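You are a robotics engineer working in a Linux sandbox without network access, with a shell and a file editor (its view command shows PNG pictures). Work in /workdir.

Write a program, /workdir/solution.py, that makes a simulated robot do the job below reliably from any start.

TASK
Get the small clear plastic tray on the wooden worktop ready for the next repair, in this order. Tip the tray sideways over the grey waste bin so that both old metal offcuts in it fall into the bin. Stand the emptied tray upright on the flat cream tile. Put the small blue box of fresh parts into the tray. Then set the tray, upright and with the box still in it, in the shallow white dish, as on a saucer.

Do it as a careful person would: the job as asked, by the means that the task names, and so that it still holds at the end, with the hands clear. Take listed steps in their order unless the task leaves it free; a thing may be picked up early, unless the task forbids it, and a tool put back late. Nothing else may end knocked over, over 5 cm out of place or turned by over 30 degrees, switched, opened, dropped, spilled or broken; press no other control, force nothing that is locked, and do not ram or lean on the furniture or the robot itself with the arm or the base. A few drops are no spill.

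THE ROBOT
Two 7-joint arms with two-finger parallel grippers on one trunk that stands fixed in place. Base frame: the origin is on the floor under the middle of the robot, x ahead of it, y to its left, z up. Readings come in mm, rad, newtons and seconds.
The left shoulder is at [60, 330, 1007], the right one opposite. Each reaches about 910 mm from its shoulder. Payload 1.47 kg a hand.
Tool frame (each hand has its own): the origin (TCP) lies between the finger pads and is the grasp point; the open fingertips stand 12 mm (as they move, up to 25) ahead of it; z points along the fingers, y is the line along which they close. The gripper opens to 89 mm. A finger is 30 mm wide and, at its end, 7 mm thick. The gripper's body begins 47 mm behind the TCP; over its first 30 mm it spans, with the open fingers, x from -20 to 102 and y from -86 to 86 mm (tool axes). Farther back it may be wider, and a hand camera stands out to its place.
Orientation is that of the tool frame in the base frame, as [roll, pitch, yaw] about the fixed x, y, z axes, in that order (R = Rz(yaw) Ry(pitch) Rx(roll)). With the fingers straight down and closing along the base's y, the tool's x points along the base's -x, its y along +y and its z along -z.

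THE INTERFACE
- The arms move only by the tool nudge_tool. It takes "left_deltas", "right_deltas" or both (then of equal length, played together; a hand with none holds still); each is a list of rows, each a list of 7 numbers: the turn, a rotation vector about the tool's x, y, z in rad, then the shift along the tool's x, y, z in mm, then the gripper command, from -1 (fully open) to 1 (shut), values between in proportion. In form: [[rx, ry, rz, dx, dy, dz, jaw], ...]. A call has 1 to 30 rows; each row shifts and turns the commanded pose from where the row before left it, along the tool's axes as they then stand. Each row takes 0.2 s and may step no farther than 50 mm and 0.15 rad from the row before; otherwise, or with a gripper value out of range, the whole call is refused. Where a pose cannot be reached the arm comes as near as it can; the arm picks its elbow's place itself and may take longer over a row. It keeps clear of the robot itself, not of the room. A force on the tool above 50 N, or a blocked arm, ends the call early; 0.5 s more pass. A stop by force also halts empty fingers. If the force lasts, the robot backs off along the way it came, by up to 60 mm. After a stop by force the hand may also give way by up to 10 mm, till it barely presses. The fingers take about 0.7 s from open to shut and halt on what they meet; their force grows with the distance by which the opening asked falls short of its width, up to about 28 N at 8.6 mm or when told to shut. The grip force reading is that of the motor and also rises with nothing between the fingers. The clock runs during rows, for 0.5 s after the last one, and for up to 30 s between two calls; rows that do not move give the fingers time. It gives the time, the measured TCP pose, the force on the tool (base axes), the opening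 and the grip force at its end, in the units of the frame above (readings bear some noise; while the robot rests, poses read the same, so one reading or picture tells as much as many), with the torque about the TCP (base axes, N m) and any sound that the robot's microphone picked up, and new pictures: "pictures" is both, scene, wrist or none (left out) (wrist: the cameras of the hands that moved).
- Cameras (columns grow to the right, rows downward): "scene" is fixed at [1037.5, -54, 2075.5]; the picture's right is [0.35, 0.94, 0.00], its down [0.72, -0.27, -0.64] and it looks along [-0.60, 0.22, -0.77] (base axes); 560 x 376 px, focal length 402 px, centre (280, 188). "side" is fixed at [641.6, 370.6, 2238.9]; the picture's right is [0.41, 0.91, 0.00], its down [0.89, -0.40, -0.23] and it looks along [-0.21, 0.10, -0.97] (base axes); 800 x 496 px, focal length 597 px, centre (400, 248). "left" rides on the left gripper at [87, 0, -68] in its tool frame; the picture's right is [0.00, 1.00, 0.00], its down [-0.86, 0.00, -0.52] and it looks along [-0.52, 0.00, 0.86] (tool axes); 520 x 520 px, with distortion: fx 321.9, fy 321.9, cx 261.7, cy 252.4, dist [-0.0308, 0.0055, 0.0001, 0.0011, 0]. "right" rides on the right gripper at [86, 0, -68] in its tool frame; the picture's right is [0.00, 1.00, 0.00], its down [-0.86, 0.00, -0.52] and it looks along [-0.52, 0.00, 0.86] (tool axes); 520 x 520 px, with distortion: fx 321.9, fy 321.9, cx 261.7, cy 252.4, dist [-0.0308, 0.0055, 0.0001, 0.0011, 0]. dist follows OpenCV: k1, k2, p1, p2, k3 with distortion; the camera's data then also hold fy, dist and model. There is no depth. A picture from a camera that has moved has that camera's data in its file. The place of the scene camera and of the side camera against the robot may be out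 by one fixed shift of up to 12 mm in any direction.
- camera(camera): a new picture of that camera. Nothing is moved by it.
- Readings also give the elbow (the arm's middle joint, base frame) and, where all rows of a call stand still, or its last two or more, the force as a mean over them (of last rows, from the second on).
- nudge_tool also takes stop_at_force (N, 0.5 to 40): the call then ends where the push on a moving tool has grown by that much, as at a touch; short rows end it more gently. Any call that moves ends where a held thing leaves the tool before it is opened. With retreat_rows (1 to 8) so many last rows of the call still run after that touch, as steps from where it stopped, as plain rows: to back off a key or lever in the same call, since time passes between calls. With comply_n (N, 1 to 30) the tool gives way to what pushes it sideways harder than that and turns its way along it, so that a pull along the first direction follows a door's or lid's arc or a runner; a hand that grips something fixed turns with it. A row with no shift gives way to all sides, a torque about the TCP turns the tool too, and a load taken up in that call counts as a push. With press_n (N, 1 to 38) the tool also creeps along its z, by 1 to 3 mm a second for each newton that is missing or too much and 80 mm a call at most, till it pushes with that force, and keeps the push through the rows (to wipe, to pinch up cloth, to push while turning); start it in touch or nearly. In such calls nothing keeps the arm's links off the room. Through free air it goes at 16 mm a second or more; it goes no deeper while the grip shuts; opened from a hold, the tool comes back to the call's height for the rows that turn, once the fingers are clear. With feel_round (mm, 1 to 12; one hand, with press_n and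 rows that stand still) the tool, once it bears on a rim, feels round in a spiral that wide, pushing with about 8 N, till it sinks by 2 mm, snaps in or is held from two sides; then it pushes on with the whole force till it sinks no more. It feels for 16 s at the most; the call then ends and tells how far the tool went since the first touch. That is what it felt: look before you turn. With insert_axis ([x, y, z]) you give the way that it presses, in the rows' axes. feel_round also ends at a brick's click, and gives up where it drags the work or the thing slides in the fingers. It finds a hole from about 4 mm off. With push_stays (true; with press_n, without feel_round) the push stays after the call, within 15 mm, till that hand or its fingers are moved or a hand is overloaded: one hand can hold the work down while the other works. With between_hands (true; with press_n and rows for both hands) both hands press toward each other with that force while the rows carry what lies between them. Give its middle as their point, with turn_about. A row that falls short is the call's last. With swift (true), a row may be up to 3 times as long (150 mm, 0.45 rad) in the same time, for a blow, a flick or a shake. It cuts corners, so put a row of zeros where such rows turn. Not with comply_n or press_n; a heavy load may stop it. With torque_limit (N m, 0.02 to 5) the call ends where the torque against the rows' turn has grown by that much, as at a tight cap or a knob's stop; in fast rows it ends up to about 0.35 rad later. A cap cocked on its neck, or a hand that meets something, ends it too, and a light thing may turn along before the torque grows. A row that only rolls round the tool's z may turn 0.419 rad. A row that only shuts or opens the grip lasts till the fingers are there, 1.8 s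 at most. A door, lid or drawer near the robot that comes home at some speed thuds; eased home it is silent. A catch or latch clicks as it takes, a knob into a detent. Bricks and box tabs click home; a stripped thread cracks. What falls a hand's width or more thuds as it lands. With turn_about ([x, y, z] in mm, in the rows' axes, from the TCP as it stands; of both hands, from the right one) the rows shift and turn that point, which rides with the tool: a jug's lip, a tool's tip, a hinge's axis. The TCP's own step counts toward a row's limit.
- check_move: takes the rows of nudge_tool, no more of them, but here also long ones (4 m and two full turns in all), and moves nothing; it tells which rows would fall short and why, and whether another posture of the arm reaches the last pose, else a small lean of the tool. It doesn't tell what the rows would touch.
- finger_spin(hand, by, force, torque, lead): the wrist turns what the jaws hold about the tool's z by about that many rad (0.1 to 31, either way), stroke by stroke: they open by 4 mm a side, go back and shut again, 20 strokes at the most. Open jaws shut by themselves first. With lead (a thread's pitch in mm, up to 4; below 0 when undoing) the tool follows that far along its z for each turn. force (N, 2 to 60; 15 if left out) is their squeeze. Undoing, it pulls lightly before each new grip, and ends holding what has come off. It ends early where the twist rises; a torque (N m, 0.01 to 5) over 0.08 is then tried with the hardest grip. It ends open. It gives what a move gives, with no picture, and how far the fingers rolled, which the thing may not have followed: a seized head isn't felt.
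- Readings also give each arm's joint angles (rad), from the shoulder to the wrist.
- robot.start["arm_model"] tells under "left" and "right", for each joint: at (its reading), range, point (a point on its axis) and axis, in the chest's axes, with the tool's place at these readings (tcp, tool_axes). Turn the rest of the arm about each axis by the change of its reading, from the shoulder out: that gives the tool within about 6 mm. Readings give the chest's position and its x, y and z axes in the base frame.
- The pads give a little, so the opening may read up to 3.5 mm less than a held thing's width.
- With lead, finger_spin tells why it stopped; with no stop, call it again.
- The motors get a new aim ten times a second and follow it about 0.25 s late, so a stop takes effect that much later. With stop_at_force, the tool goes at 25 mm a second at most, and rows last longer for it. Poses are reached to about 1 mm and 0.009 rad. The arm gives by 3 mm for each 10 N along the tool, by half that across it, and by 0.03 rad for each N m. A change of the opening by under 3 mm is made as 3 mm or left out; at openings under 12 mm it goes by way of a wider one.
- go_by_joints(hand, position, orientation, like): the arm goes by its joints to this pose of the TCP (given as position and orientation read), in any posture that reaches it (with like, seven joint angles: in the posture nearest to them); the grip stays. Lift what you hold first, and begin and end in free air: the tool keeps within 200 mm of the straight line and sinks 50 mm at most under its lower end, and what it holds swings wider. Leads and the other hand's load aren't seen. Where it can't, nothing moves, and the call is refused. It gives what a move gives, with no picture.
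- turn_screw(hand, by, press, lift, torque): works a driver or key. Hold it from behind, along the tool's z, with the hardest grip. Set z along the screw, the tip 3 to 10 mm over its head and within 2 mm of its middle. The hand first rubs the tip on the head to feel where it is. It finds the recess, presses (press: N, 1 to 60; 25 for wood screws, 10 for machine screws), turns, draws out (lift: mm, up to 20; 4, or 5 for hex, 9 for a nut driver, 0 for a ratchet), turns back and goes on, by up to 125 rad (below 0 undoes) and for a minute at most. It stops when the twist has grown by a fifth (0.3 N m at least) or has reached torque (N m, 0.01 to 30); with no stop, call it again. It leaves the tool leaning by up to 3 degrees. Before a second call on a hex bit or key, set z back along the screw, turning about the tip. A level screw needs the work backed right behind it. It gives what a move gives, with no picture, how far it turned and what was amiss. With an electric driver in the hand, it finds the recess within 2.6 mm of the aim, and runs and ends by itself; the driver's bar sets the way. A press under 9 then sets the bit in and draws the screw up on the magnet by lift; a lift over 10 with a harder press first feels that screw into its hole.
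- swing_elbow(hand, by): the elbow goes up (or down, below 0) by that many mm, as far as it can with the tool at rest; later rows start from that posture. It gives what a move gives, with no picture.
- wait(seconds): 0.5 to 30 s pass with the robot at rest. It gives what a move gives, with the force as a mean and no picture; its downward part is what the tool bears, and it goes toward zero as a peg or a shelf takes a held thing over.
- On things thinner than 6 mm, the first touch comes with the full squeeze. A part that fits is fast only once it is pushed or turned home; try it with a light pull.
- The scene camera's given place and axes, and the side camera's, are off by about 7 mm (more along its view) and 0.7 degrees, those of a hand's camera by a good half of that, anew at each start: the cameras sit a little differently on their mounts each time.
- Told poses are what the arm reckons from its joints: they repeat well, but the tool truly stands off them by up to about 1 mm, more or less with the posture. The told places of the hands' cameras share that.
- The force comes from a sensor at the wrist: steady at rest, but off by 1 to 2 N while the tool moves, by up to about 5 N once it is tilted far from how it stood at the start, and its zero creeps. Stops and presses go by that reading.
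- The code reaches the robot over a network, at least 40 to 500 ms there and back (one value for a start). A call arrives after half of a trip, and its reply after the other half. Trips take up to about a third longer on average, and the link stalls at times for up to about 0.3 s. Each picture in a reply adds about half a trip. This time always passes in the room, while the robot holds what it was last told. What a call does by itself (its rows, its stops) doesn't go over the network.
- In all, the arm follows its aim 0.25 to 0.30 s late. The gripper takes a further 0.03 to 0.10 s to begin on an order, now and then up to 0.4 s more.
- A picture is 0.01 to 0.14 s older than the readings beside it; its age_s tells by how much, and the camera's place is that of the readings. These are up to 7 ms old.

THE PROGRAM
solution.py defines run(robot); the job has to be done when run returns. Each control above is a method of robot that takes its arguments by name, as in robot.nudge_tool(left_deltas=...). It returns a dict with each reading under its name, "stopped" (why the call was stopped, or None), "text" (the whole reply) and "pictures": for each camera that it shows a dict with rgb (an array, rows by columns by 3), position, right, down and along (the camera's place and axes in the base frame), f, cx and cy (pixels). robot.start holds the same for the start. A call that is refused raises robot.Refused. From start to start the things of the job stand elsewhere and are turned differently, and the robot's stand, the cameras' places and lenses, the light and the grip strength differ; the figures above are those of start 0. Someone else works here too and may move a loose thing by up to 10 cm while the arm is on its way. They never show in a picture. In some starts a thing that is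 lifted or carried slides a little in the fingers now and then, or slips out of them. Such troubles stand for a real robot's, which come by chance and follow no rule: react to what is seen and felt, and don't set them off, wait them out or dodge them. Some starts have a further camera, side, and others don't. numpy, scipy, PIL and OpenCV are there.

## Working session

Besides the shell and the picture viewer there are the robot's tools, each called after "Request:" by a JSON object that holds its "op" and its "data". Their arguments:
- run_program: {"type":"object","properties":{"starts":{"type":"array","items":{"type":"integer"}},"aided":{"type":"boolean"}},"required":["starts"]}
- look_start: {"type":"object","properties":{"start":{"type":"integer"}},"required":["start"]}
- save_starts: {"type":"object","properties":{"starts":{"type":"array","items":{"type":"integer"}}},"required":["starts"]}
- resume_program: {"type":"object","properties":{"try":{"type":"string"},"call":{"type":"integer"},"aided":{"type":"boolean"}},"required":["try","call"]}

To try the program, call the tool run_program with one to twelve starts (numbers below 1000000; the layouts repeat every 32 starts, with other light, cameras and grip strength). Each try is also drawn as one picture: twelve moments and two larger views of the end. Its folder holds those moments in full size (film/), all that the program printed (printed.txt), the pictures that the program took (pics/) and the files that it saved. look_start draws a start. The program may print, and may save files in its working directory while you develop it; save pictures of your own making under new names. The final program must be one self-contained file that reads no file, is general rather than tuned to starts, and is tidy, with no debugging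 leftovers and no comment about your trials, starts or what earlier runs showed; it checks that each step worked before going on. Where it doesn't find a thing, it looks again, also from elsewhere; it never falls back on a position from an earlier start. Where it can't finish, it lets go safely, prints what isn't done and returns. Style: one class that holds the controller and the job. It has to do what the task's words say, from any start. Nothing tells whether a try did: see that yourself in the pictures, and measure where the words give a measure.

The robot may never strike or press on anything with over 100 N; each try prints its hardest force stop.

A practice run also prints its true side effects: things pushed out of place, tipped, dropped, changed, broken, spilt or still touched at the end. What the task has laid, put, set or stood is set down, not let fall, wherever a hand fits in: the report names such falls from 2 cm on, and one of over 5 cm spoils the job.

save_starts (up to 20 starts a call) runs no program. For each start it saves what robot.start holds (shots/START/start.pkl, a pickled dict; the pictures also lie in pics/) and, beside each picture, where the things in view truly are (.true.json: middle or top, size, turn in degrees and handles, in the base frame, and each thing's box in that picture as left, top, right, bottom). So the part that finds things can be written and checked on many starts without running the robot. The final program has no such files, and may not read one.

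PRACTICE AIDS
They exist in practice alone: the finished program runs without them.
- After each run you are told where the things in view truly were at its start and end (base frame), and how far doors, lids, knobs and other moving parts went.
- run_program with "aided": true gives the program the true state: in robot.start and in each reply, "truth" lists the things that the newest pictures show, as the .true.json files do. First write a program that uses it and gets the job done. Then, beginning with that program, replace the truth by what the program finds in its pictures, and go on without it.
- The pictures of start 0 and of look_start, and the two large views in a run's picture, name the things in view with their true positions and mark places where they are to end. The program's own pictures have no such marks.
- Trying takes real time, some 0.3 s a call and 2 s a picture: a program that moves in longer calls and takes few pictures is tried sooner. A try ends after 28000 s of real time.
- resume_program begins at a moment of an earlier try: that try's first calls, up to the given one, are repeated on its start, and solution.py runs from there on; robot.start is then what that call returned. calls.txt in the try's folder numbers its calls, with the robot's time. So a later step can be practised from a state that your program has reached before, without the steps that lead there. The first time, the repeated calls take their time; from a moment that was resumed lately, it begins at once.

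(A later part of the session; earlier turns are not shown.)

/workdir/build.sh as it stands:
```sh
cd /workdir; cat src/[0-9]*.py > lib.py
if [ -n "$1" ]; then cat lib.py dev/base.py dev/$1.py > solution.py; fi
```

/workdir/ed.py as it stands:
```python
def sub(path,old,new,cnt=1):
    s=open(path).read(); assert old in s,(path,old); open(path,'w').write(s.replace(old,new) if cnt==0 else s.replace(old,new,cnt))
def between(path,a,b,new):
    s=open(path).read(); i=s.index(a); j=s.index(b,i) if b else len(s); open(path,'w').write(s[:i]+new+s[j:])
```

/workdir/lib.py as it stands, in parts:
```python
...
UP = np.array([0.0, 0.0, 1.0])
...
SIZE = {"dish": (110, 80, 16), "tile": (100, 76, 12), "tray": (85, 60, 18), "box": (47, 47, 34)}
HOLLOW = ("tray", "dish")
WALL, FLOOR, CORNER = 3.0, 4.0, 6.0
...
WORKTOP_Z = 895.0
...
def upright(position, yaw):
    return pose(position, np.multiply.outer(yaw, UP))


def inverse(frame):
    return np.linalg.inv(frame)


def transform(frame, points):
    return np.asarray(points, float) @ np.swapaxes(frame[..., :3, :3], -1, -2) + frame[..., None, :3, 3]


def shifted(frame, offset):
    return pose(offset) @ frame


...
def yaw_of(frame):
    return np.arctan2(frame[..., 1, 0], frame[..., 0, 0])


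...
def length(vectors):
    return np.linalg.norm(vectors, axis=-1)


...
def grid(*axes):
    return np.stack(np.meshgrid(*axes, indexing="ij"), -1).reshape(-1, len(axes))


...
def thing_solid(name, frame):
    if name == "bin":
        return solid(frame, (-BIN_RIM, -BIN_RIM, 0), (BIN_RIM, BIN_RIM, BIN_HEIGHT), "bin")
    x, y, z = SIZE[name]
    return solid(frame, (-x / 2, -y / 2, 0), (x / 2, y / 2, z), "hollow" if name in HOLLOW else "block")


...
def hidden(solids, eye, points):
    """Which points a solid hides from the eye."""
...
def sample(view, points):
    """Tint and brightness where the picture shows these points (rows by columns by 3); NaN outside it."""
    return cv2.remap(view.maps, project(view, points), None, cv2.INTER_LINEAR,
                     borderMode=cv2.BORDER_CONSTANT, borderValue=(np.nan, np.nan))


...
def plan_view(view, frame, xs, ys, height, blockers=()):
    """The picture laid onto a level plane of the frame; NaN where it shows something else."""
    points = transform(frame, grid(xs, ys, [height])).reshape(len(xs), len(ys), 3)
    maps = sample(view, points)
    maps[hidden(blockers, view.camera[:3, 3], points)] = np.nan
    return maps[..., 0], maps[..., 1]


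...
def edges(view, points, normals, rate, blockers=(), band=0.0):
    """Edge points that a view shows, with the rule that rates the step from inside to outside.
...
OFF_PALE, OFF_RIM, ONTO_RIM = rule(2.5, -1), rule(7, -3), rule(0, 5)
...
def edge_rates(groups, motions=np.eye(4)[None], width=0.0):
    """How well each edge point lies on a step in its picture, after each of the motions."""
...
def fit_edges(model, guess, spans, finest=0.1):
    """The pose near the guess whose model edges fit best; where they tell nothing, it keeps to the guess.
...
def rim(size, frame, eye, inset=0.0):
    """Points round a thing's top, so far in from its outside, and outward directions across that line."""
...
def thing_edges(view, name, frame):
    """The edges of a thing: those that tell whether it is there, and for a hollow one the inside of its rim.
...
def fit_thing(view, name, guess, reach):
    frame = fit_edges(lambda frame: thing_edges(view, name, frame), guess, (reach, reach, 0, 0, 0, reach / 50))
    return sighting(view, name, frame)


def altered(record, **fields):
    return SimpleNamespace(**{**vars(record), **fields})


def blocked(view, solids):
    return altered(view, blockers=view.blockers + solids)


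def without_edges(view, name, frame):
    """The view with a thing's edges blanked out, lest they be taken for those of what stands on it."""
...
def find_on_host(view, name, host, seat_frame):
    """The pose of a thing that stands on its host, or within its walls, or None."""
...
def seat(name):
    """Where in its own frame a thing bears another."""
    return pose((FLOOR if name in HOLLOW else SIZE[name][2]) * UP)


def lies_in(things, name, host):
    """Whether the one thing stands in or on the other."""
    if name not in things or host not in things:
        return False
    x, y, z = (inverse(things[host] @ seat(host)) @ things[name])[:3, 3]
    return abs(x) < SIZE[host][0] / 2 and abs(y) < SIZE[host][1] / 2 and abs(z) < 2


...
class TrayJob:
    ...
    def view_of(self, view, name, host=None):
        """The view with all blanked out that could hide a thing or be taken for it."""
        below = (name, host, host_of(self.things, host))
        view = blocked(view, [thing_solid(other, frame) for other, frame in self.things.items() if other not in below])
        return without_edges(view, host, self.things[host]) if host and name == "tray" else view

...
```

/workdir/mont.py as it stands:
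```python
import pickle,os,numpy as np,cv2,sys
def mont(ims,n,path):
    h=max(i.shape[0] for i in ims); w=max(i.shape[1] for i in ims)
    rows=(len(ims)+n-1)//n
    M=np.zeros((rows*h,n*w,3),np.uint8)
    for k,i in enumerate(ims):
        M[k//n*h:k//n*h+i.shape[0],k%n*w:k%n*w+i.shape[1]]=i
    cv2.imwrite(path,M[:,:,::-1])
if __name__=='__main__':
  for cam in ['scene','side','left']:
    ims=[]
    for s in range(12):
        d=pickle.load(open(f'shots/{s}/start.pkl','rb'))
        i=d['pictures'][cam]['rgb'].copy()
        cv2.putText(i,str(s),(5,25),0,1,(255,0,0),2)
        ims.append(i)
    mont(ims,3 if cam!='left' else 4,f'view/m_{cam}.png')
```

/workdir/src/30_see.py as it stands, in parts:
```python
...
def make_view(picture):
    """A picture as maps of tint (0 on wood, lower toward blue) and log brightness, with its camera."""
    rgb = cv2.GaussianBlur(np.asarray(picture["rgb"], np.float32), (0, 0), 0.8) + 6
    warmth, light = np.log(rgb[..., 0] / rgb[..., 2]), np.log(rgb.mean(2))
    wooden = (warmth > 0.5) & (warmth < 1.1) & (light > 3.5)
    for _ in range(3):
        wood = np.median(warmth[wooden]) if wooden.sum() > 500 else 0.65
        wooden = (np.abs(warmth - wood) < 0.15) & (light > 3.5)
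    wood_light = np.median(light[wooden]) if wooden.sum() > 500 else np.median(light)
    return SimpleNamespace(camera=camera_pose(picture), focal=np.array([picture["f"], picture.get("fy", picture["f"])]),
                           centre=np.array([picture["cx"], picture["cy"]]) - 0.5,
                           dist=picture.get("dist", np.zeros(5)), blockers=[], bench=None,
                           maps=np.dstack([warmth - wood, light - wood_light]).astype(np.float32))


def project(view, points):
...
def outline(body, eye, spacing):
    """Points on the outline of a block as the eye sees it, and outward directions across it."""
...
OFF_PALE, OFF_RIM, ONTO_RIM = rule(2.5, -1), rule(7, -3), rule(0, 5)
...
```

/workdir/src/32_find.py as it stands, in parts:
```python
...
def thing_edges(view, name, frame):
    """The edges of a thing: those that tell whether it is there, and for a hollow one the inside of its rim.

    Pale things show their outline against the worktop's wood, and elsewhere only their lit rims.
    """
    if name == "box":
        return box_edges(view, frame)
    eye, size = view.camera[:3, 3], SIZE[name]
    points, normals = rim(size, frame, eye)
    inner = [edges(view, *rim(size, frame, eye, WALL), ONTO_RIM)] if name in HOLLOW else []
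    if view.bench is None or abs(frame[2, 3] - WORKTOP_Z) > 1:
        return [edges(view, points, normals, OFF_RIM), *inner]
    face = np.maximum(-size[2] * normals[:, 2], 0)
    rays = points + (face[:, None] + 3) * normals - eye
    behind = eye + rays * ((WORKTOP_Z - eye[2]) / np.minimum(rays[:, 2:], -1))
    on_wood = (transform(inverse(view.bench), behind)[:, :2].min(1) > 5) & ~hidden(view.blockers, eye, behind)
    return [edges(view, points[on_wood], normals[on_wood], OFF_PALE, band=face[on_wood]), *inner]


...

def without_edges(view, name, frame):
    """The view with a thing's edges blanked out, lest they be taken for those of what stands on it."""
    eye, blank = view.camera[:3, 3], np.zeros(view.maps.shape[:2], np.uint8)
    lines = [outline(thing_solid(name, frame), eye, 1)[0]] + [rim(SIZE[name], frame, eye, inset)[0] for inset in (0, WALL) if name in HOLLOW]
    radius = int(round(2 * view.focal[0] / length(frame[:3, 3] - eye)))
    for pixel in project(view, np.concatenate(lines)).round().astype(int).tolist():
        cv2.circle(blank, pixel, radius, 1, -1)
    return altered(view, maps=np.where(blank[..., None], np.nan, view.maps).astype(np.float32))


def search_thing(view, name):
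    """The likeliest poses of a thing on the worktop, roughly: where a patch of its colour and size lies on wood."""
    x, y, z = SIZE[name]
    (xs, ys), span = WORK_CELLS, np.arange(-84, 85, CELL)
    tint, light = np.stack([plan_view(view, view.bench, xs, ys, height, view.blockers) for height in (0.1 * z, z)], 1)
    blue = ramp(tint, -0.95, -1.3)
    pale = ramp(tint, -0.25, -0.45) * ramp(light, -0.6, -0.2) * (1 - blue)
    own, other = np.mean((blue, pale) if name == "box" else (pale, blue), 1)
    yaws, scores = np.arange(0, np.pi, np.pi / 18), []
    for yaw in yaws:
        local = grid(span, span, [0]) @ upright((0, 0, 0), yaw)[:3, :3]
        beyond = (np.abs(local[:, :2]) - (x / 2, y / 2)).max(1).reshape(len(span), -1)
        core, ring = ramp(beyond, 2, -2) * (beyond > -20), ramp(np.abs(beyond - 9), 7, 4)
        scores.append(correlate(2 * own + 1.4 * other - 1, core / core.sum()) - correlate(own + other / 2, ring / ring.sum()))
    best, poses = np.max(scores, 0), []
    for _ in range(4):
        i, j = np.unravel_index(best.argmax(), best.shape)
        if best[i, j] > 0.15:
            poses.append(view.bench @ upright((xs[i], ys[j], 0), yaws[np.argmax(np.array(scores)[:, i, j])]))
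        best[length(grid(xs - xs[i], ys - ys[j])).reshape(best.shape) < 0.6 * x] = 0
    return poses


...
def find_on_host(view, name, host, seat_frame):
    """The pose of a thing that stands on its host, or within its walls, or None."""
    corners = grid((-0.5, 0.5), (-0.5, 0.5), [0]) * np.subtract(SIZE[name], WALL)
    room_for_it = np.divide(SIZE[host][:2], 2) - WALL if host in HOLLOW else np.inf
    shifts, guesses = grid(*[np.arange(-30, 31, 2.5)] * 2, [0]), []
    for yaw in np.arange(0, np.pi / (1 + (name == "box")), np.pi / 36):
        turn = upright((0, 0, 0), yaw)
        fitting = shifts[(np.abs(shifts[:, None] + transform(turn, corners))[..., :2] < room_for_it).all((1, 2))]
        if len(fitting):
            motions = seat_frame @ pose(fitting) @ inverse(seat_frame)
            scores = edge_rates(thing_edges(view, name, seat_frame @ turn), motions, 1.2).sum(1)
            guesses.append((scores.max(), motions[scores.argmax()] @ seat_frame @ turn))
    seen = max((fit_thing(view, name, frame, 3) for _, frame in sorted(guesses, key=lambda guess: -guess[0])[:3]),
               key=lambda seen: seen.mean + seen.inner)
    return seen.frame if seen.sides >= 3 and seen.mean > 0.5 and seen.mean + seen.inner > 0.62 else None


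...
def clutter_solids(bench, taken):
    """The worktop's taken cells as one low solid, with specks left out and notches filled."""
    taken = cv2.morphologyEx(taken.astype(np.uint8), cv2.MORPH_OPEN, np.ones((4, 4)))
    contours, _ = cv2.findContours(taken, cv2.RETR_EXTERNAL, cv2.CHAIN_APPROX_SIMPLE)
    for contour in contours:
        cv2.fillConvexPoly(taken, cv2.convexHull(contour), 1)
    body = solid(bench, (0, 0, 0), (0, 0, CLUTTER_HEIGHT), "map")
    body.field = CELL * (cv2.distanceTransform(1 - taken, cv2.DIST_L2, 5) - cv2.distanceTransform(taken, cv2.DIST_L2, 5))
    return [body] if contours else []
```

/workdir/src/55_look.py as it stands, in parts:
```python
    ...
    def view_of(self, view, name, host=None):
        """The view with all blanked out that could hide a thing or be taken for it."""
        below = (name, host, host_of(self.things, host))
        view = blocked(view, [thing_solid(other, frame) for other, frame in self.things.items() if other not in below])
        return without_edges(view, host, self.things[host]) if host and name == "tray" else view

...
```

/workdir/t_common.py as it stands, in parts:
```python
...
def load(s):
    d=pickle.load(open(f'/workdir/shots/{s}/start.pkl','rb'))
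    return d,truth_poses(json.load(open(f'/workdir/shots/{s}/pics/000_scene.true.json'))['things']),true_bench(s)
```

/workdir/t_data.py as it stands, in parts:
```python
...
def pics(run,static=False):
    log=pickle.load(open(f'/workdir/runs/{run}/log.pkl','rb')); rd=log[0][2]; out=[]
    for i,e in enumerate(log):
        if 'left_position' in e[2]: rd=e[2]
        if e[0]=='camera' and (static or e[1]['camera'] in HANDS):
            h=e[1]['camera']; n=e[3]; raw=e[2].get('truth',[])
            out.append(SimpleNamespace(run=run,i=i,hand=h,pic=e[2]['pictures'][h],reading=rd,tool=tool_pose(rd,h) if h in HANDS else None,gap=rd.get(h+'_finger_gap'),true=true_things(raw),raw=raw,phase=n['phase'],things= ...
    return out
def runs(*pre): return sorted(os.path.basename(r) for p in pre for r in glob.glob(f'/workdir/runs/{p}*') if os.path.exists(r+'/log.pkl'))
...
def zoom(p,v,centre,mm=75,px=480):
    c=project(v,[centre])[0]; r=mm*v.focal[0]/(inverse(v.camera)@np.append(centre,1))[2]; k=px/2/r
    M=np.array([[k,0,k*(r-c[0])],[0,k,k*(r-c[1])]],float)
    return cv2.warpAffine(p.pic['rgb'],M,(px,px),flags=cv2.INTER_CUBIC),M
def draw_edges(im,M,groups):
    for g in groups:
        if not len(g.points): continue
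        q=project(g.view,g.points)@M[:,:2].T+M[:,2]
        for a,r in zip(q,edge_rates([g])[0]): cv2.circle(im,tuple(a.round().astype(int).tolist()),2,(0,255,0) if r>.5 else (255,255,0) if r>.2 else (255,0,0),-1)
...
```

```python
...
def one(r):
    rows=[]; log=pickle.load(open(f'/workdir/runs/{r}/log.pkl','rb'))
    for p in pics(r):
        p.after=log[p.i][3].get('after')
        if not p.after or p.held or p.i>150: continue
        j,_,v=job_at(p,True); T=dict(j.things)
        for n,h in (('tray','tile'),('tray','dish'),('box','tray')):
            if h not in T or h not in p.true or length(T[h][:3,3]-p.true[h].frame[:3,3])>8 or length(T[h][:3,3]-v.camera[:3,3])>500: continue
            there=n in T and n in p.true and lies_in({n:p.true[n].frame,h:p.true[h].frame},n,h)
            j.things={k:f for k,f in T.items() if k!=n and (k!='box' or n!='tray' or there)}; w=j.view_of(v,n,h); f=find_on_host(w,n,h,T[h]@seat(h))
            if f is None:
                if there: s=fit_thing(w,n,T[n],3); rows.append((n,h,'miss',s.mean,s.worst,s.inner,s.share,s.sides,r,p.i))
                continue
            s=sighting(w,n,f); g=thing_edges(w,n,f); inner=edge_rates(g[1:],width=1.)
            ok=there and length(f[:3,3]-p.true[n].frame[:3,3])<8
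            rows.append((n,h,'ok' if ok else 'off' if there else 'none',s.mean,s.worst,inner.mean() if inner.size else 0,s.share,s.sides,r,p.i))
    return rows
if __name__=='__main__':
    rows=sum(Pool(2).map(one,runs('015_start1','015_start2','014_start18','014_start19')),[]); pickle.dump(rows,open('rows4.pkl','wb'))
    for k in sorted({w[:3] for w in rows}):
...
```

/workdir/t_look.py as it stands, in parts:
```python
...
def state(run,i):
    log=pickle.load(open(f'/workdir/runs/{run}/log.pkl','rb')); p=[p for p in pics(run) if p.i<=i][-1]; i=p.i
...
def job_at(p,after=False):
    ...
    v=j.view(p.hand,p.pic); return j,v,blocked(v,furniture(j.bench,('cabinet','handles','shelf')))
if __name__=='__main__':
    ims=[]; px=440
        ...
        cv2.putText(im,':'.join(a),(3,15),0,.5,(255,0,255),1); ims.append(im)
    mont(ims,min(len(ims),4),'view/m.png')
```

```bash
cd /workdir && export OMP_NUM_THREADS=1 OPENBLAS_NUM_THREADS=1 && cat > t_tile.py <<'E'
from t_look import *
from multiprocessing import Pool
import lib
def over_tile(view, frame, lift=0.08, gain=2.5):
    blue = (view.maps[..., 0] < -0.85).astype(np.uint8)
    for contour in cv2.findContours(blue, cv2.RETR_EXTERNAL, cv2.CHAIN_APPROX_SIMPLE)[0]:
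        cv2.fillConvexPoly(blue, cv2.convexHull(contour), 1)
    view = altered(view, maps=np.where(cv2.dilate(blue, np.ones((3, 3)))[..., None], np.nan, view.maps).astype(np.float32))
    tint, _ = plan_view(view, frame, np.arange(-42, 43, 2), np.arange(-30, 31, 2), 20, view.blockers)
    level = np.nanpercentile(tint, 35) if np.isfinite(tint).sum()>30 else np.nan
    t=gain*np.clip(view.maps[..., 0]-level,0,lift)
    return altered(view, maps=np.dstack([t,0*t]).astype(np.float32))
def model(view,frame,inset):
    eye,size=view.camera[:3,3],SIZE['tray']
    points,normals=rim(size,frame,eye,inset)
    return [edges(view,points,normals,OFF_RIM,band=np.maximum(-size[2]*normals[:,2],0))]
def stats(g,frame):
    rates=edge_rates(g,width=1.)[0]; local=transform(inverse(frame),g[0].points)[:,:2]/(85,60); sides=np.argmax(np.hstack([local,-local]),1)
    m=[rates[sides==s].mean() for s in range(4) if (sides==s).sum()>=5]
    return rates.mean() if m else 0,min(m,default=0),len(m),len(rates)*3/290
def one(r):
    rows=[]; log=pickle.load(open(f'/workdir/runs/{r}/log.pkl','rb')); rng=np.random.default_rng(0)
    for p in pics(r):
        p.after=log[p.i][3].get('after')
        if not p.after or p.i>130 or 'tile' not in p.true: continue
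        j,_,v=job_at(p,True); T=dict(j.things)
        if 'tile' not in T or length(T['tile'][:3,3]-p.true['tile'].frame[:3,3])>8: continue
        d=length(T['tile'][:3,3]-v.camera[:3,3])
        if d>480 or 'tray' not in p.true or not lies_in({n:p.true[n].frame for n in ('tray','tile')},'tray','tile') or p.true['tray'].tilt or p.held and p.held.name=='tray': continue
        wt=j.view_of(v,'tile'); off=fit_thing(wt,'tile',T['tile'],3).frame[:3,3]-p.true['tile'].frame[:3,3]
        F=shifted(p.true['tray'].frame,off); j.things['tray']=F
        b=blocked(v,[thing_solid(o,f) for o,f in T.items() if o not in ('tray','tile')])
        G=F@upright((*rng.uniform(-4,4,2),0),rng.uniform(-.04,.04))
        res={}
        s=fit_thing(without_edges(b,'tile',T['tile']),'tray',G,4); res['old']=(s.frame,s.mean,s.worst,s.sides,s.share)
        for key,(lift,gain,inset) in dict(a=(.08,2.5,0),b=(.08,2.5,1),c=(.11,2,.5),d=(.06,3.3,1)).items():
            w=over_tile(b,T['tile'],lift,gain); f=fit_edges(lambda f:model(w,f,inset),G,(7,7,0,0,0,.14)); res[key]=(f,*stats(model(w,f,inset),f))
        for k,(f,*st) in res.items():
            e=(inverse(F)@f); rows.append((k,p.phase if not p.held else 'held',*np.abs(e[:2,3]),abs(np.degrees(yaw_of(e))),*st,d,r,p.i))
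    return rows
if __name__=='__main__':
    rows=sum(Pool(2).map(one,runs('016','015_start2','014_start1')),[]); pickle.dump(rows,open('rows4.pkl','wb'))
    for k in sorted({(w[1],w[0]) for w in rows}):
        a=np.array([w[2:10] for w in rows if (w[1],w[0])==k and w[8]>.2]); P=lambda c,q:np.percentile(c,q).round(2)
        print(k,len(a),'x',P(a[:,0],[50,90]),'y',P(a[:,1],[50,90]),'yaw',P(a[:,2],[90]),'mean',P(a[:,3],[2,10,50]),'worst',P(a[:,4],[2,10,50]),'s>=3',(a[:,5]>=3).mean().round(2))
E
time python t_tile.py
```

```text
('after', 'a') 46 x [0.43 1.54] y [0.45 0.89] yaw [1.15] mean [0.59 0.67 0.73] worst [0.07 0.45 0.62] s>=3 1.0
('after', 'b') 46 x [0.4  0.93] y [0.39 0.91] yaw [0.91] mean [0.7  0.73 0.79] worst [0.4  0.56 0.68] s>=3 1.0
('after', 'c') 46 x [0.46 1.18] y [0.32 0.96] yaw [0.8] mean [0.7  0.72 0.79] worst [0.47 0.55 0.67] s>=3 1.0
('after', 'd') 46 x [0.42 1.14] y [0.39 0.98] yaw [0.76] mean [0.65 0.75 0.79] worst [0.15 0.51 0.7 ] s>=3 1.0
('after', 'old') 46 x [0.45 1.32] y [0.48 1.07] yaw [0.7] mean [0.5  0.52 0.65] worst [0.08 0.14 0.47] s>=3 0.65
('held', 'a') 37 x [0.98 1.66] y [0.66 1.36] yaw [1.35] mean [0.55 0.65 0.8 ] worst [0.   0.38 0.85] s>=3 0.3
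('held', 'b') 39 x [0.53 2.13] y [0.42 0.97] yaw [1.01] mean [0.76 0.79 0.85] worst [0.65 0.75 0.86] s>=3 0.36
('held', 'c') 38 x [0.55 1.88] y [0.38 0.93] yaw [0.99] mean [0.73 0.82 0.86] worst [0.66 0.69 0.86] s>=3 0.32
('held', 'd') 39 x [0.47 1.76] y [0.38 0.97] yaw [0.98] mean [0.76 0.8  0.85] worst [0.6  0.73 0.85] s>=3 0.36
('held', 'old') 30 x [0.75 2.23] y [0.44 1.1 ] yaw [0.91] mean [0.58 0.59 0.85] worst [0.2  0.42 0.88] s>=3 0.13
('look_around', 'a') 18 x [0.64 2.02] y [0.93 2.1 ] yaw [1.19] mean [0.61 0.69 0.77] worst [0.25 0.32 0.59] s>=3 1.0
('look_around', 'b') 18 x [0.72 1.58] y [0.7  1.63] yaw [1.14] mean [0.62 0.67 0.77] worst [0.28 0.33 0.57] s>=3 1.0
('look_around', 'c') 18 x [0.67 1.69] y [0.89 1.79] yaw [1.12] mean [0.64 0.72 0.8 ] worst [0.35 0.46 0.68] s>=3 1.0
('look_around', 'd') 18 x [0.72 1.82] y [0.66 1.68] yaw [1.18] mean [0.59 0.62 0.76] worst [0.08 0.24 0.52] s>=3 1.0
('look_around', 'old') 19 x [0.97 1.72] y [0.57 2.23] yaw [0.86] mean [0.29 0.36 0.66] worst [-0.39  0.07  0.46] s>=3 0.32
('pick_up', 'a') 48 x [0.54 1.35] y [0.58 1.17] yaw [1.21] mean [0.46 0.63 0.76] worst [0.   0.01 0.64] s>=3 0.67
('pick_up', 'b') 48 x [0.36 0.87] y [0.35 1.  ] yaw [0.87] mean [0.75 0.78 0.84] worst [0.63 0.7  0.81] s>=3 0.67
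('pick_up', 'c') 48 x [0.44 0.77] y [0.35 0.88] yaw [0.81] mean [0.72 0.77 0.85] worst [0.62 0.66 0.82] s>=3 0.67
('pick_up', 'd') 48 x [0.41 0.78] y [0.33 0.91] yaw [0.7] mean [0.75 0.78 0.84] worst [0.58 0.69 0.8 ] s>=3 0.67
('pick_up', 'old') 47 x [0.4  0.81] y [0.4 1. ] yaw [0.71] mean [0.55 0.61 0.83] worst [0.26 0.34 0.72] s>=3 0.3
real	0m21.265s
user	0m40.492s
sys	0m0.656s
```

```bash
cd /workdir && export OMP_NUM_THREADS=1 OPENBLAS_NUM_THREADS=1 && python - <<'E'
from ed import *
f='src/32_find.py'
sub(f,'''    eye, size = view.camera[:3, 3], SIZE[name]
    points, normals = rim(size, frame, eye)
    inner = [edges(view, *rim(size, frame, eye, WALL), ONTO_RIM)] if name in HOLLOW else []
    if view.bench is None or abs(frame[2, 3] - WORKTOP_Z) > 1:
        return [edges(view, points, normals, OFF_RIM), *inner]
    face = np.maximum(-size[2] * normals[:, 2], 0)
''','''    eye, size = view.camera[:3, 3], SIZE[name]
    points, normals = rim(size, frame, eye, 0.7 * view.tray_only)
    face = np.maximum(-size[2] * normals[:, 2], 0)
    if view.tray_only:
        return [edges(view, points, normals, OFF_RIM, band=face)]
    inner = [edges(view, *rim(size, frame, eye, WALL), ONTO_RIM)] if name in HOLLOW else []
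    if view.bench is None or abs(frame[2, 3] - WORKTOP_Z) > 1:
        return [edges(view, points, normals, OFF_RIM), *inner]
''')
between(f,'def without_edges(','def search_thing(','''def blanked(view, mask):
    return altered(view, maps=np.where(mask[..., None], np.nan, view.maps).astype(np.float32))


def filled(mask):
    """The mask with each of its patches filled out to a convex one."""
    mask = mask.astype(np.uint8)
    for contour in cv2.findContours(mask, cv2.RETR_EXTERNAL, cv2.CHAIN_APPROX_SIMPLE)[0]:
        cv2.fillConvexPoly(mask, cv2.convexHull(contour), 1)
    return mask


def view_for_tray(view, host, frame):
    """The view without the box and the host's edges, lest they be taken for the tray's.

    The dish's edges are blanked out. On the tile, all that is warmer than the tray gets one colour.
    """
    view = blanked(view, cv2.dilate(filled(view.maps[..., 0] < -0.85), np.ones((3, 3))))
    if host == "tile":
        tint, _ = plan_view(view, frame, np.arange(-42, 43, 2), np.arange(-30, 31, 2), 20, view.blockers)
        level = np.nanpercentile(tint, 30) if np.isfinite(tint).sum() > 30 else np.nan
        return altered(view, maps=(np.clip(view.maps - level, 0, 0.1) * (2.2, 0)).astype(np.float32), tray_only=True)
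    eye, mask = view.camera[:3, 3], np.zeros(view.maps.shape[:2], np.uint8)
    lines = [outline(thing_solid(host, frame), eye, 1)[0]] + [rim(SIZE[host], frame, eye, inset)[0] for inset in (0, WALL)]
    radius = int(round(2 * view.focal[0] / length(frame[:3, 3] - eye)))
    for pixel in project(view, np.concatenate(lines)).round().astype(int).tolist():
        cv2.circle(mask, pixel, radius, 1, -1)
    return blanked(view, mask)


''')
sub(f,'''    taken = cv2.morphologyEx(taken.astype(np.uint8), cv2.MORPH_OPEN, np.ones((4, 4)))
    contours, _ = cv2.findContours(taken, cv2.RETR_EXTERNAL, cv2.CHAIN_APPROX_SIMPLE)
    for contour in contours:
        cv2.fillConvexPoly(taken, cv2.convexHull(contour), 1)
''','''    taken = filled(cv2.morphologyEx(taken.astype(np.uint8), cv2.MORPH_OPEN, np.ones((4, 4))))
''')
sub(f,'return [body] if contours else []','return [body] if taken.any() else []')
sub('src/30_see.py','blockers=[], bench=None,','blockers=[], bench=None, tray_only=False,')
sub('src/55_look.py','without_edges(view, host, self.things[host])','view_for_tray(view, host, self.things[host])')
E
sh build.sh real; sed -i "s/runs('015_start1','015_start2','014_start18','014_start19')/runs('016','015_start2','014_start18','014_start19')/; s/j.things={k:f for k,f in T.items() if k!=n and (k!='box' or n!='tray' or there)}/j.things={k:f for k,f in T.items() if k!=n and (k!='box' or n!='tray')}/; s/there=n in T and n in p.true/there=n in p.true/; s/fit_thing(w,n,T\[n\],3)/fit_thing(w,n,p.true[n].frame,6)/" t_host.py; time python t_host.py
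```

```text
('box', 'tray', 'miss') 12 mean [0.96 0.98 0.98] worst [0.95 0.97 0.97] inner [0.91 0.97 0.97] m+i [1.89 1.94 1.94] share [0.41 0.43 0.46]
('box', 'tray', 'ok') 63 mean [0.66 0.77 0.83] worst [0.32 0.67 0.76] inner [0.72 0.79 0.87] m+i [1.44 1.57 1.71] share [0.7  0.93 0.99]
('tray', 'dish', 'miss') 2 mean [0.83 0.95 0.98] worst [0.72 0.92 0.97] inner [0.31 0.41 0.43] m+i [1.13 1.16 1.16] share [0.33 0.41 0.42]
('tray', 'dish', 'ok') 13 mean [0.77 0.79 0.89] worst [0.3  0.44 0.79] inner [0.14 0.17 0.25] m+i [0.93 0.99 1.15] share [0.38 0.5  0.54]
('tray', 'tile', 'miss') 50 mean [0.   0.9  0.91] worst [0.   0.89 0.91] inner [0. 0. 0.] m+i [0.   0.9  0.91] share [0.   0.35 0.38]
('tray', 'tile', 'none') 20 mean [0.72 0.84 0.9 ] worst [0.02 0.8  0.88] inner [0. 0. 0.] m+i [0.72 0.84 0.9 ] share [0.71 0.85 0.85]
('tray', 'tile', 'ok') 89 mean [0.66 0.76 0.82] worst [0.43 0.58 0.71] inner [0. 0. 0.] m+i [0.66 0.76 0.82] share [0.38 0.45 0.68]
real	0m52.006s
user	1m41.883s
sys	0m0.678s
```

```bash
cd /workdir && export OMP_NUM_THREADS=1 OPENBLAS_NUM_THREADS=1 && python - <<'E'
import pickle,numpy as np
rows=pickle.load(open('rows4.pkl','rb'))
for w in rows:
    if w[:3]==('tray','tile','none') or w[:3]==('tray','tile','miss') and w[7]>=3: print(w[2],np.round(w[3:7],2),*w[7:])
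E
```

```text
none [0.72 0.02 0.   0.85] 4 014_start19 10
none [0.76 0.   0.   0.41] 3 014_start19 12
none [0.74 0.29 0.   0.85] 4 015_start20 8
none [0.72 0.   0.   0.85] 4 015_start20 10
none [ 0.66 -0.01  0.    0.58] 4 015_start21 32
none [0.67 0.01 0.   0.71] 4 015_start22 5
none [0.64 0.02 0.   0.85] 4 015_start22 11
none [0.63 0.01 0.   0.85] 4 015_start22 13
none [0.63 0.02 0.   0.79] 4 015_start23 5
none [0.83 0.79 0.   0.3 ] 3 015_start23 12
none [0.69 0.   0.   0.71] 4 015_start24 13
none [0.76 0.   0.   0.57] 4 015_start24 15
none [0.76 0.08 0.   0.5 ] 3 015_start26 13
none [ 0.7  -0.03  0.    0.55] 4 015_start27 12
none [0.9  0.88 0.   0.85] 4 015_start28 21
none [0.9  0.87 0.   0.85] 4 015_start28 23
none [0.78 0.65 0.   0.43] 3 016_start1 30
miss [0.72 0.49 0.   0.38] 4 016_start21 149
none [0.72 0.04 0.   0.56] 3 016_start27 11
none [ 0.67 -0.    0.    0.85] 4 016_start6 4
none [0.63 0.01 0.   0.61] 4 016_start6 32
```

```bash
cd /workdir && export OMP_NUM_THREADS=1 OPENBLAS_NUM_THREADS=1 && cat > t_dbg.py <<'E'
from t_look import *
ims=[];px=400
for a in sys.argv[1:]:
    r,i=a.split(':'); p=state(r.replace('_','_start'),int(i)); j,v0,v=job_at(p,True); T=dict(j.things); j.things={k:f for k,f in T.items() if k not in('tray','box')}
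    w=j.view_of(v,'tray','tile'); f=find_on_host(w,'tray','tile',T['tile']@seat('tile'))
    im,M=zoom(p,v,T['tile'][:3,3]+9*UP,85,px)
    t=cv2.warpAffine(np.nan_to_num(w.maps[...,0],nan=-.1),M,(px,px)); c=np.dstack([np.clip((t+.1)/.32*255,0,255).astype(np.uint8)]*3).copy()
    if f is not None: draw_edges(c,M,thing_edges(w,'tray',f))
    cv2.putText(im,a,(3,15),0,.5,(255,0,255),1); ims.append(np.vstack([im,c]))
mont(ims,min(len(ims),6),'view/m.png')
E
python t_dbg.py 015_20:8 015_23:12 015_28:21 016_1:30 016_21:149
```

```text
(no output)
```

View /workdir/view/m.png

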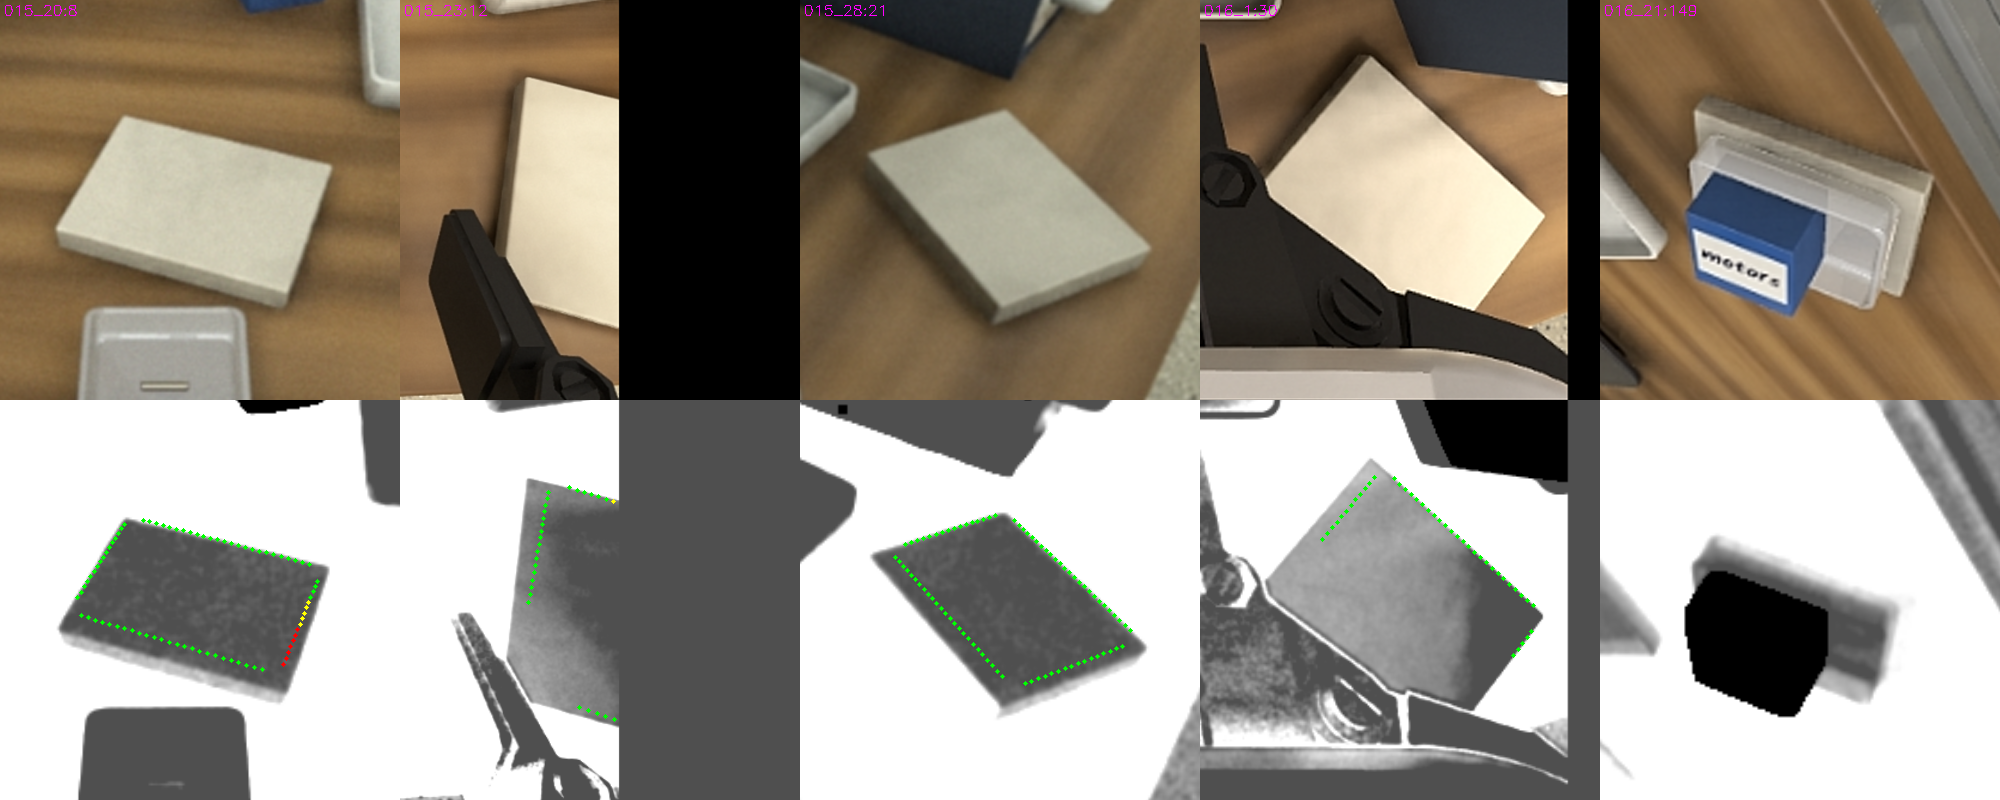

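```bash
cd /workdir && export OMP_NUM_THREADS=1 OPENBLAS_NUM_THREADS=1 && cat > t_dbg2.py <<'E'
from t_look import *
from multiprocessing import Pool
def one(r):
    rows=[]; log=pickle.load(open(f'/workdir/runs/{r}/log.pkl','rb'))
    for p in pics(r):
        p.after=log[p.i][3].get('after')
        if not p.after or p.i>150 or 'tile' not in p.true or p.held and p.held.name=='tray': continue
        j,_,v=job_at(p,True); T=dict(j.things)
        if 'tile' not in T or length(T['tile'][:3,3]-p.true['tile'].frame[:3,3])>8 or length(T['tile'][:3,3]-v.camera[:3,3])>480: continue
        there='tray' in p.true and lies_in({n:p.true[n].frame for n in ('tray','tile')},'tray','tile')
        v=blocked(v,[thing_solid(o,f) for o,f in T.items() if o not in ('tray','tile')]); v=blanked(v, cv2.dilate(filled(v.maps[..., 0] < -0.85), np.ones((3, 3))))
        tint,_=plan_view(v,T['tile'],np.arange(-42,43,2),np.arange(-30,31,2),20,v.blockers)
        P,_=rim(SIZE['tile'],T['tile'],v.camera[:3,3],3.5); P=P[~hidden(v.blockers,v.camera[:3,3],P)]
        if np.isfinite(tint).sum()<30 or len(P)<10: continue
        m=sample(v,P[None])[0,:,0]
        if np.isfinite(m).sum()<10: continue
        l=np.nanpercentile(tint,30); rows.append((there,*(np.nanpercentile(m,[50,70,85])-l),np.isfinite(m).sum(),r,p.i))
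    return rows
if __name__=='__main__':
    rows=sum(Pool(2).map(one,runs('016','015','014')),[])
    for t in (0,1):
        a=np.array([w[1:4] for w in rows if w[0]==t and w[4]>=25]); print(t,len(a)); print(np.percentile(a,[0,1,5,50,95,99,100],axis=0).T.round(3).tolist())
    print([(round(w[2],3),*w[4:]) for w in rows if w[4]>=25 and (w[2]<.065 if w[0] else w[2]>.05)])
E
python t_dbg2.py
```

```text
0 85
[[-0.01, -0.002, 0.001, 0.005, 0.021, 0.033, 0.042], [-0.003, 0.002, 0.003, 0.009, 0.032, 0.051, 0.056], [0.004, 0.005, 0.005, 0.014, 0.055, 0.082, 0.093]]
1 176
[[-0.007, -0.003, 0.032, 0.1, 0.154, 0.179, 0.188], [0.008, 0.031, 0.058, 0.111, 0.167, 0.193, 0.204], [0.02, 0.045, 0.095, 0.128, 0.188, 0.221, 0.34]]
[(np.float64(0.056), np.int64(104), '014_start14', 59), (np.float64(0.033), np.int64(26), '014_start14', 113), (np.float64(0.061), np.int64(29), '014_start14', 115), (np.float64(0.039), np.int64(89), '014_start15', 40), (np.float64(0.059), np.int64(104), '014_start15', 46), (np.float64(0.032), np.int64(32), '015_start15', 67), (np.float64(0.033), np.int64(30), '015_start15', 69), (np.float64(0.031), np.int64(69), '015_start15', 104), (np.float64(0.056), np.int64(28), '015_start20', 57), (np.float64(0.045), np.int64(56), '015_start22', 58), (np.float64(0.032), np.int64(27), '015_start28', 75), (np.float64(0.05), np.int64(51), '016_start1', 30), (np.float64(0.008), np.int64(41), '016_start2', 94), (np.float64(0.065), np.int64(26), '016_start27', 57)]
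```

```bash
cd /workdir && export OMP_NUM_THREADS=1 OPENBLAS_NUM_THREADS=1 && python t_dbg.py 014_15:40 015_15:104 015_15:67 014_14:59 016_2:94
```

```text
(no output)
```

View /workdir/view/m.png

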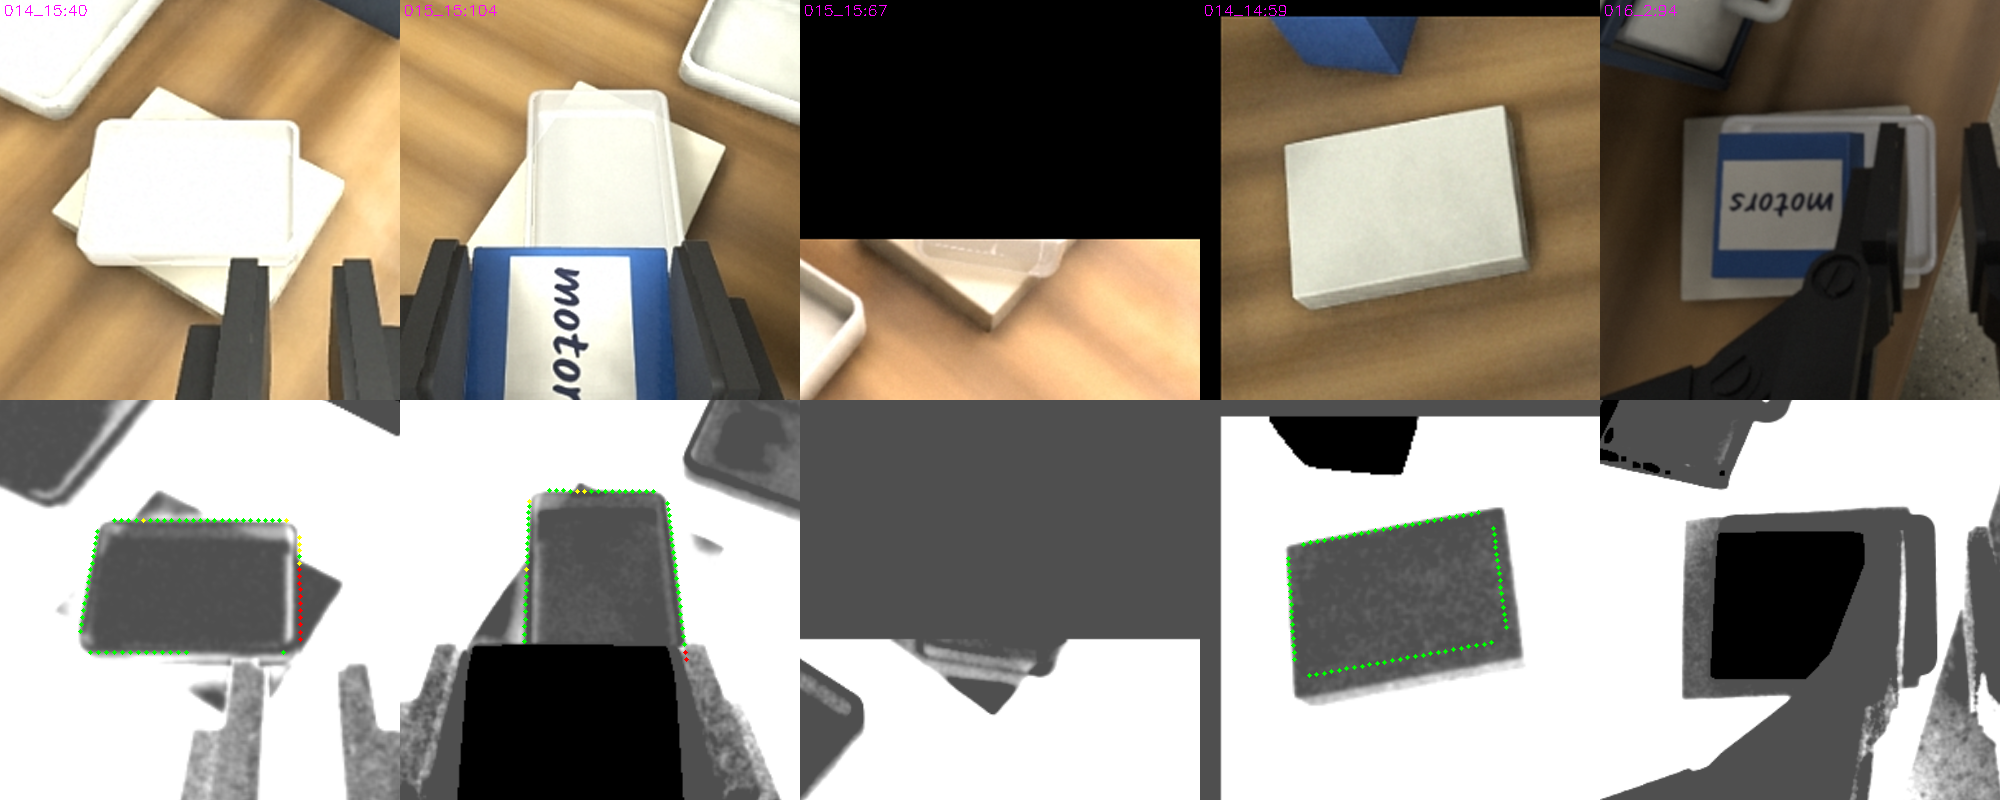

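```bash
cd /workdir && export OMP_NUM_THREADS=1 OPENBLAS_NUM_THREADS=1 && python - <<'E'
from ed import *
f='src/32_find.py'
between(f,'def view_for_tray(','def search_thing(','''def view_for_tray(view, host, frame):
    """The view without the box and the host's edges, lest they be taken for the tray's.

    Where the tile shows warmer than what stands on it, all so warm gets one colour. Else the edges are blanked out.
    """
    view, eye = blanked(view, cv2.dilate(filled(view.maps[..., 0] < -0.85), np.ones((3, 3)))), view.camera[:3, 3]
    if host == "tile":
        top = transform(frame, grid(np.arange(-42, 43, 2), np.arange(-30, 31, 2), [20]))
        middle, margin = (tints_shown(view, points) for points in (top, rim(SIZE[host], frame, eye, 3.5)[0]))
        if min(len(middle), len(margin)) > 15 and np.percentile(margin, 70) > np.percentile(middle, 30) + 0.065:
            maps = np.clip(view.maps - np.percentile(middle, 30), 0, 0.1) * (2.2, 0)
            return altered(view, maps=maps.astype(np.float32), tray_only=True)
    lines = [outline(thing_solid(host, frame), eye, 1)[0]]
    lines += [rim(SIZE[host], frame, eye, inset)[0] for inset in (0, WALL) if host in HOLLOW]
    mask, radius = np.zeros(view.maps.shape[:2], np.uint8), round(2 * view.focal[0] / length(frame[:3, 3] - eye))
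    for pixel in project(view, np.concatenate(lines)).round().astype(int).tolist():
        cv2.circle(mask, pixel, radius, 1, -1)
    return blanked(view, mask)


''')
sub(f,'def view_for_tray(','''def tints_shown(view, points):
    tints = sample(view, points[None])[0, :, 0]
    return tints[np.isfinite(tints) & ~hidden(view.blockers, view.camera[:3, 3], points)]


def view_for_tray(''')
sub(f,"seen.sides >= 3 and seen.mean > 0.5 and seen.mean + seen.inner > 0.62 else None","seen.sides >= 3 and seen.worst > 0.2 and seen.mean + min(seen.inner, 0.1) > 0.62 else None")
E
sh build.sh real; time python t_host.py;  python - <<'E'
import pickle,numpy as np
rows=pickle.load(open('rows4.pkl','rb'))
for w in rows:
    if w[2] in('none','off') or w[2]=='miss' and w[7]>=3: print(*w[:3],np.round(w[3:7],2),*w[7:])
E
```

```text
('box', 'tray', 'miss') 12 mean [0.96 0.98 0.98] worst [0.95 0.97 0.97] inner [0.91 0.97 0.97] m+i [1.89 1.94 1.94] share [0.41 0.43 0.46]
('box', 'tray', 'ok') 63 mean [0.66 0.77 0.83] worst [0.32 0.67 0.76] inner [0.72 0.79 0.87] m+i [1.44 1.57 1.71] share [0.7  0.93 0.99]
('tray', 'dish', 'miss') 2 mean [0.83 0.95 0.98] worst [0.72 0.92 0.97] inner [0.31 0.41 0.43] m+i [1.13 1.16 1.16] share [0.33 0.41 0.42]
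('tray', 'dish', 'ok') 13 mean [0.77 0.79 0.89] worst [0.3  0.44 0.79] inner [0.14 0.17 0.25] m+i [0.93 0.99 1.15] share [0.38 0.5  0.54]
('tray', 'tile', 'miss') 50 mean [0.  0.9 1. ] worst [0.  0.9 1. ] inner [0.   0.   0.63] m+i [0.   0.9  1.63] share [0.   0.34 0.38]
('tray', 'tile', 'ok') 89 mean [0.66 0.76 0.82] worst [0.43 0.58 0.71] inner [0. 0. 0.] m+i [0.66 0.76 0.82] share [0.38 0.45 0.68]
tray tile miss [0.72 0.49 0.   0.38] 4 016_start21 149
real	1m14.442s
user	2m20.963s
sys	0m0.721s
```

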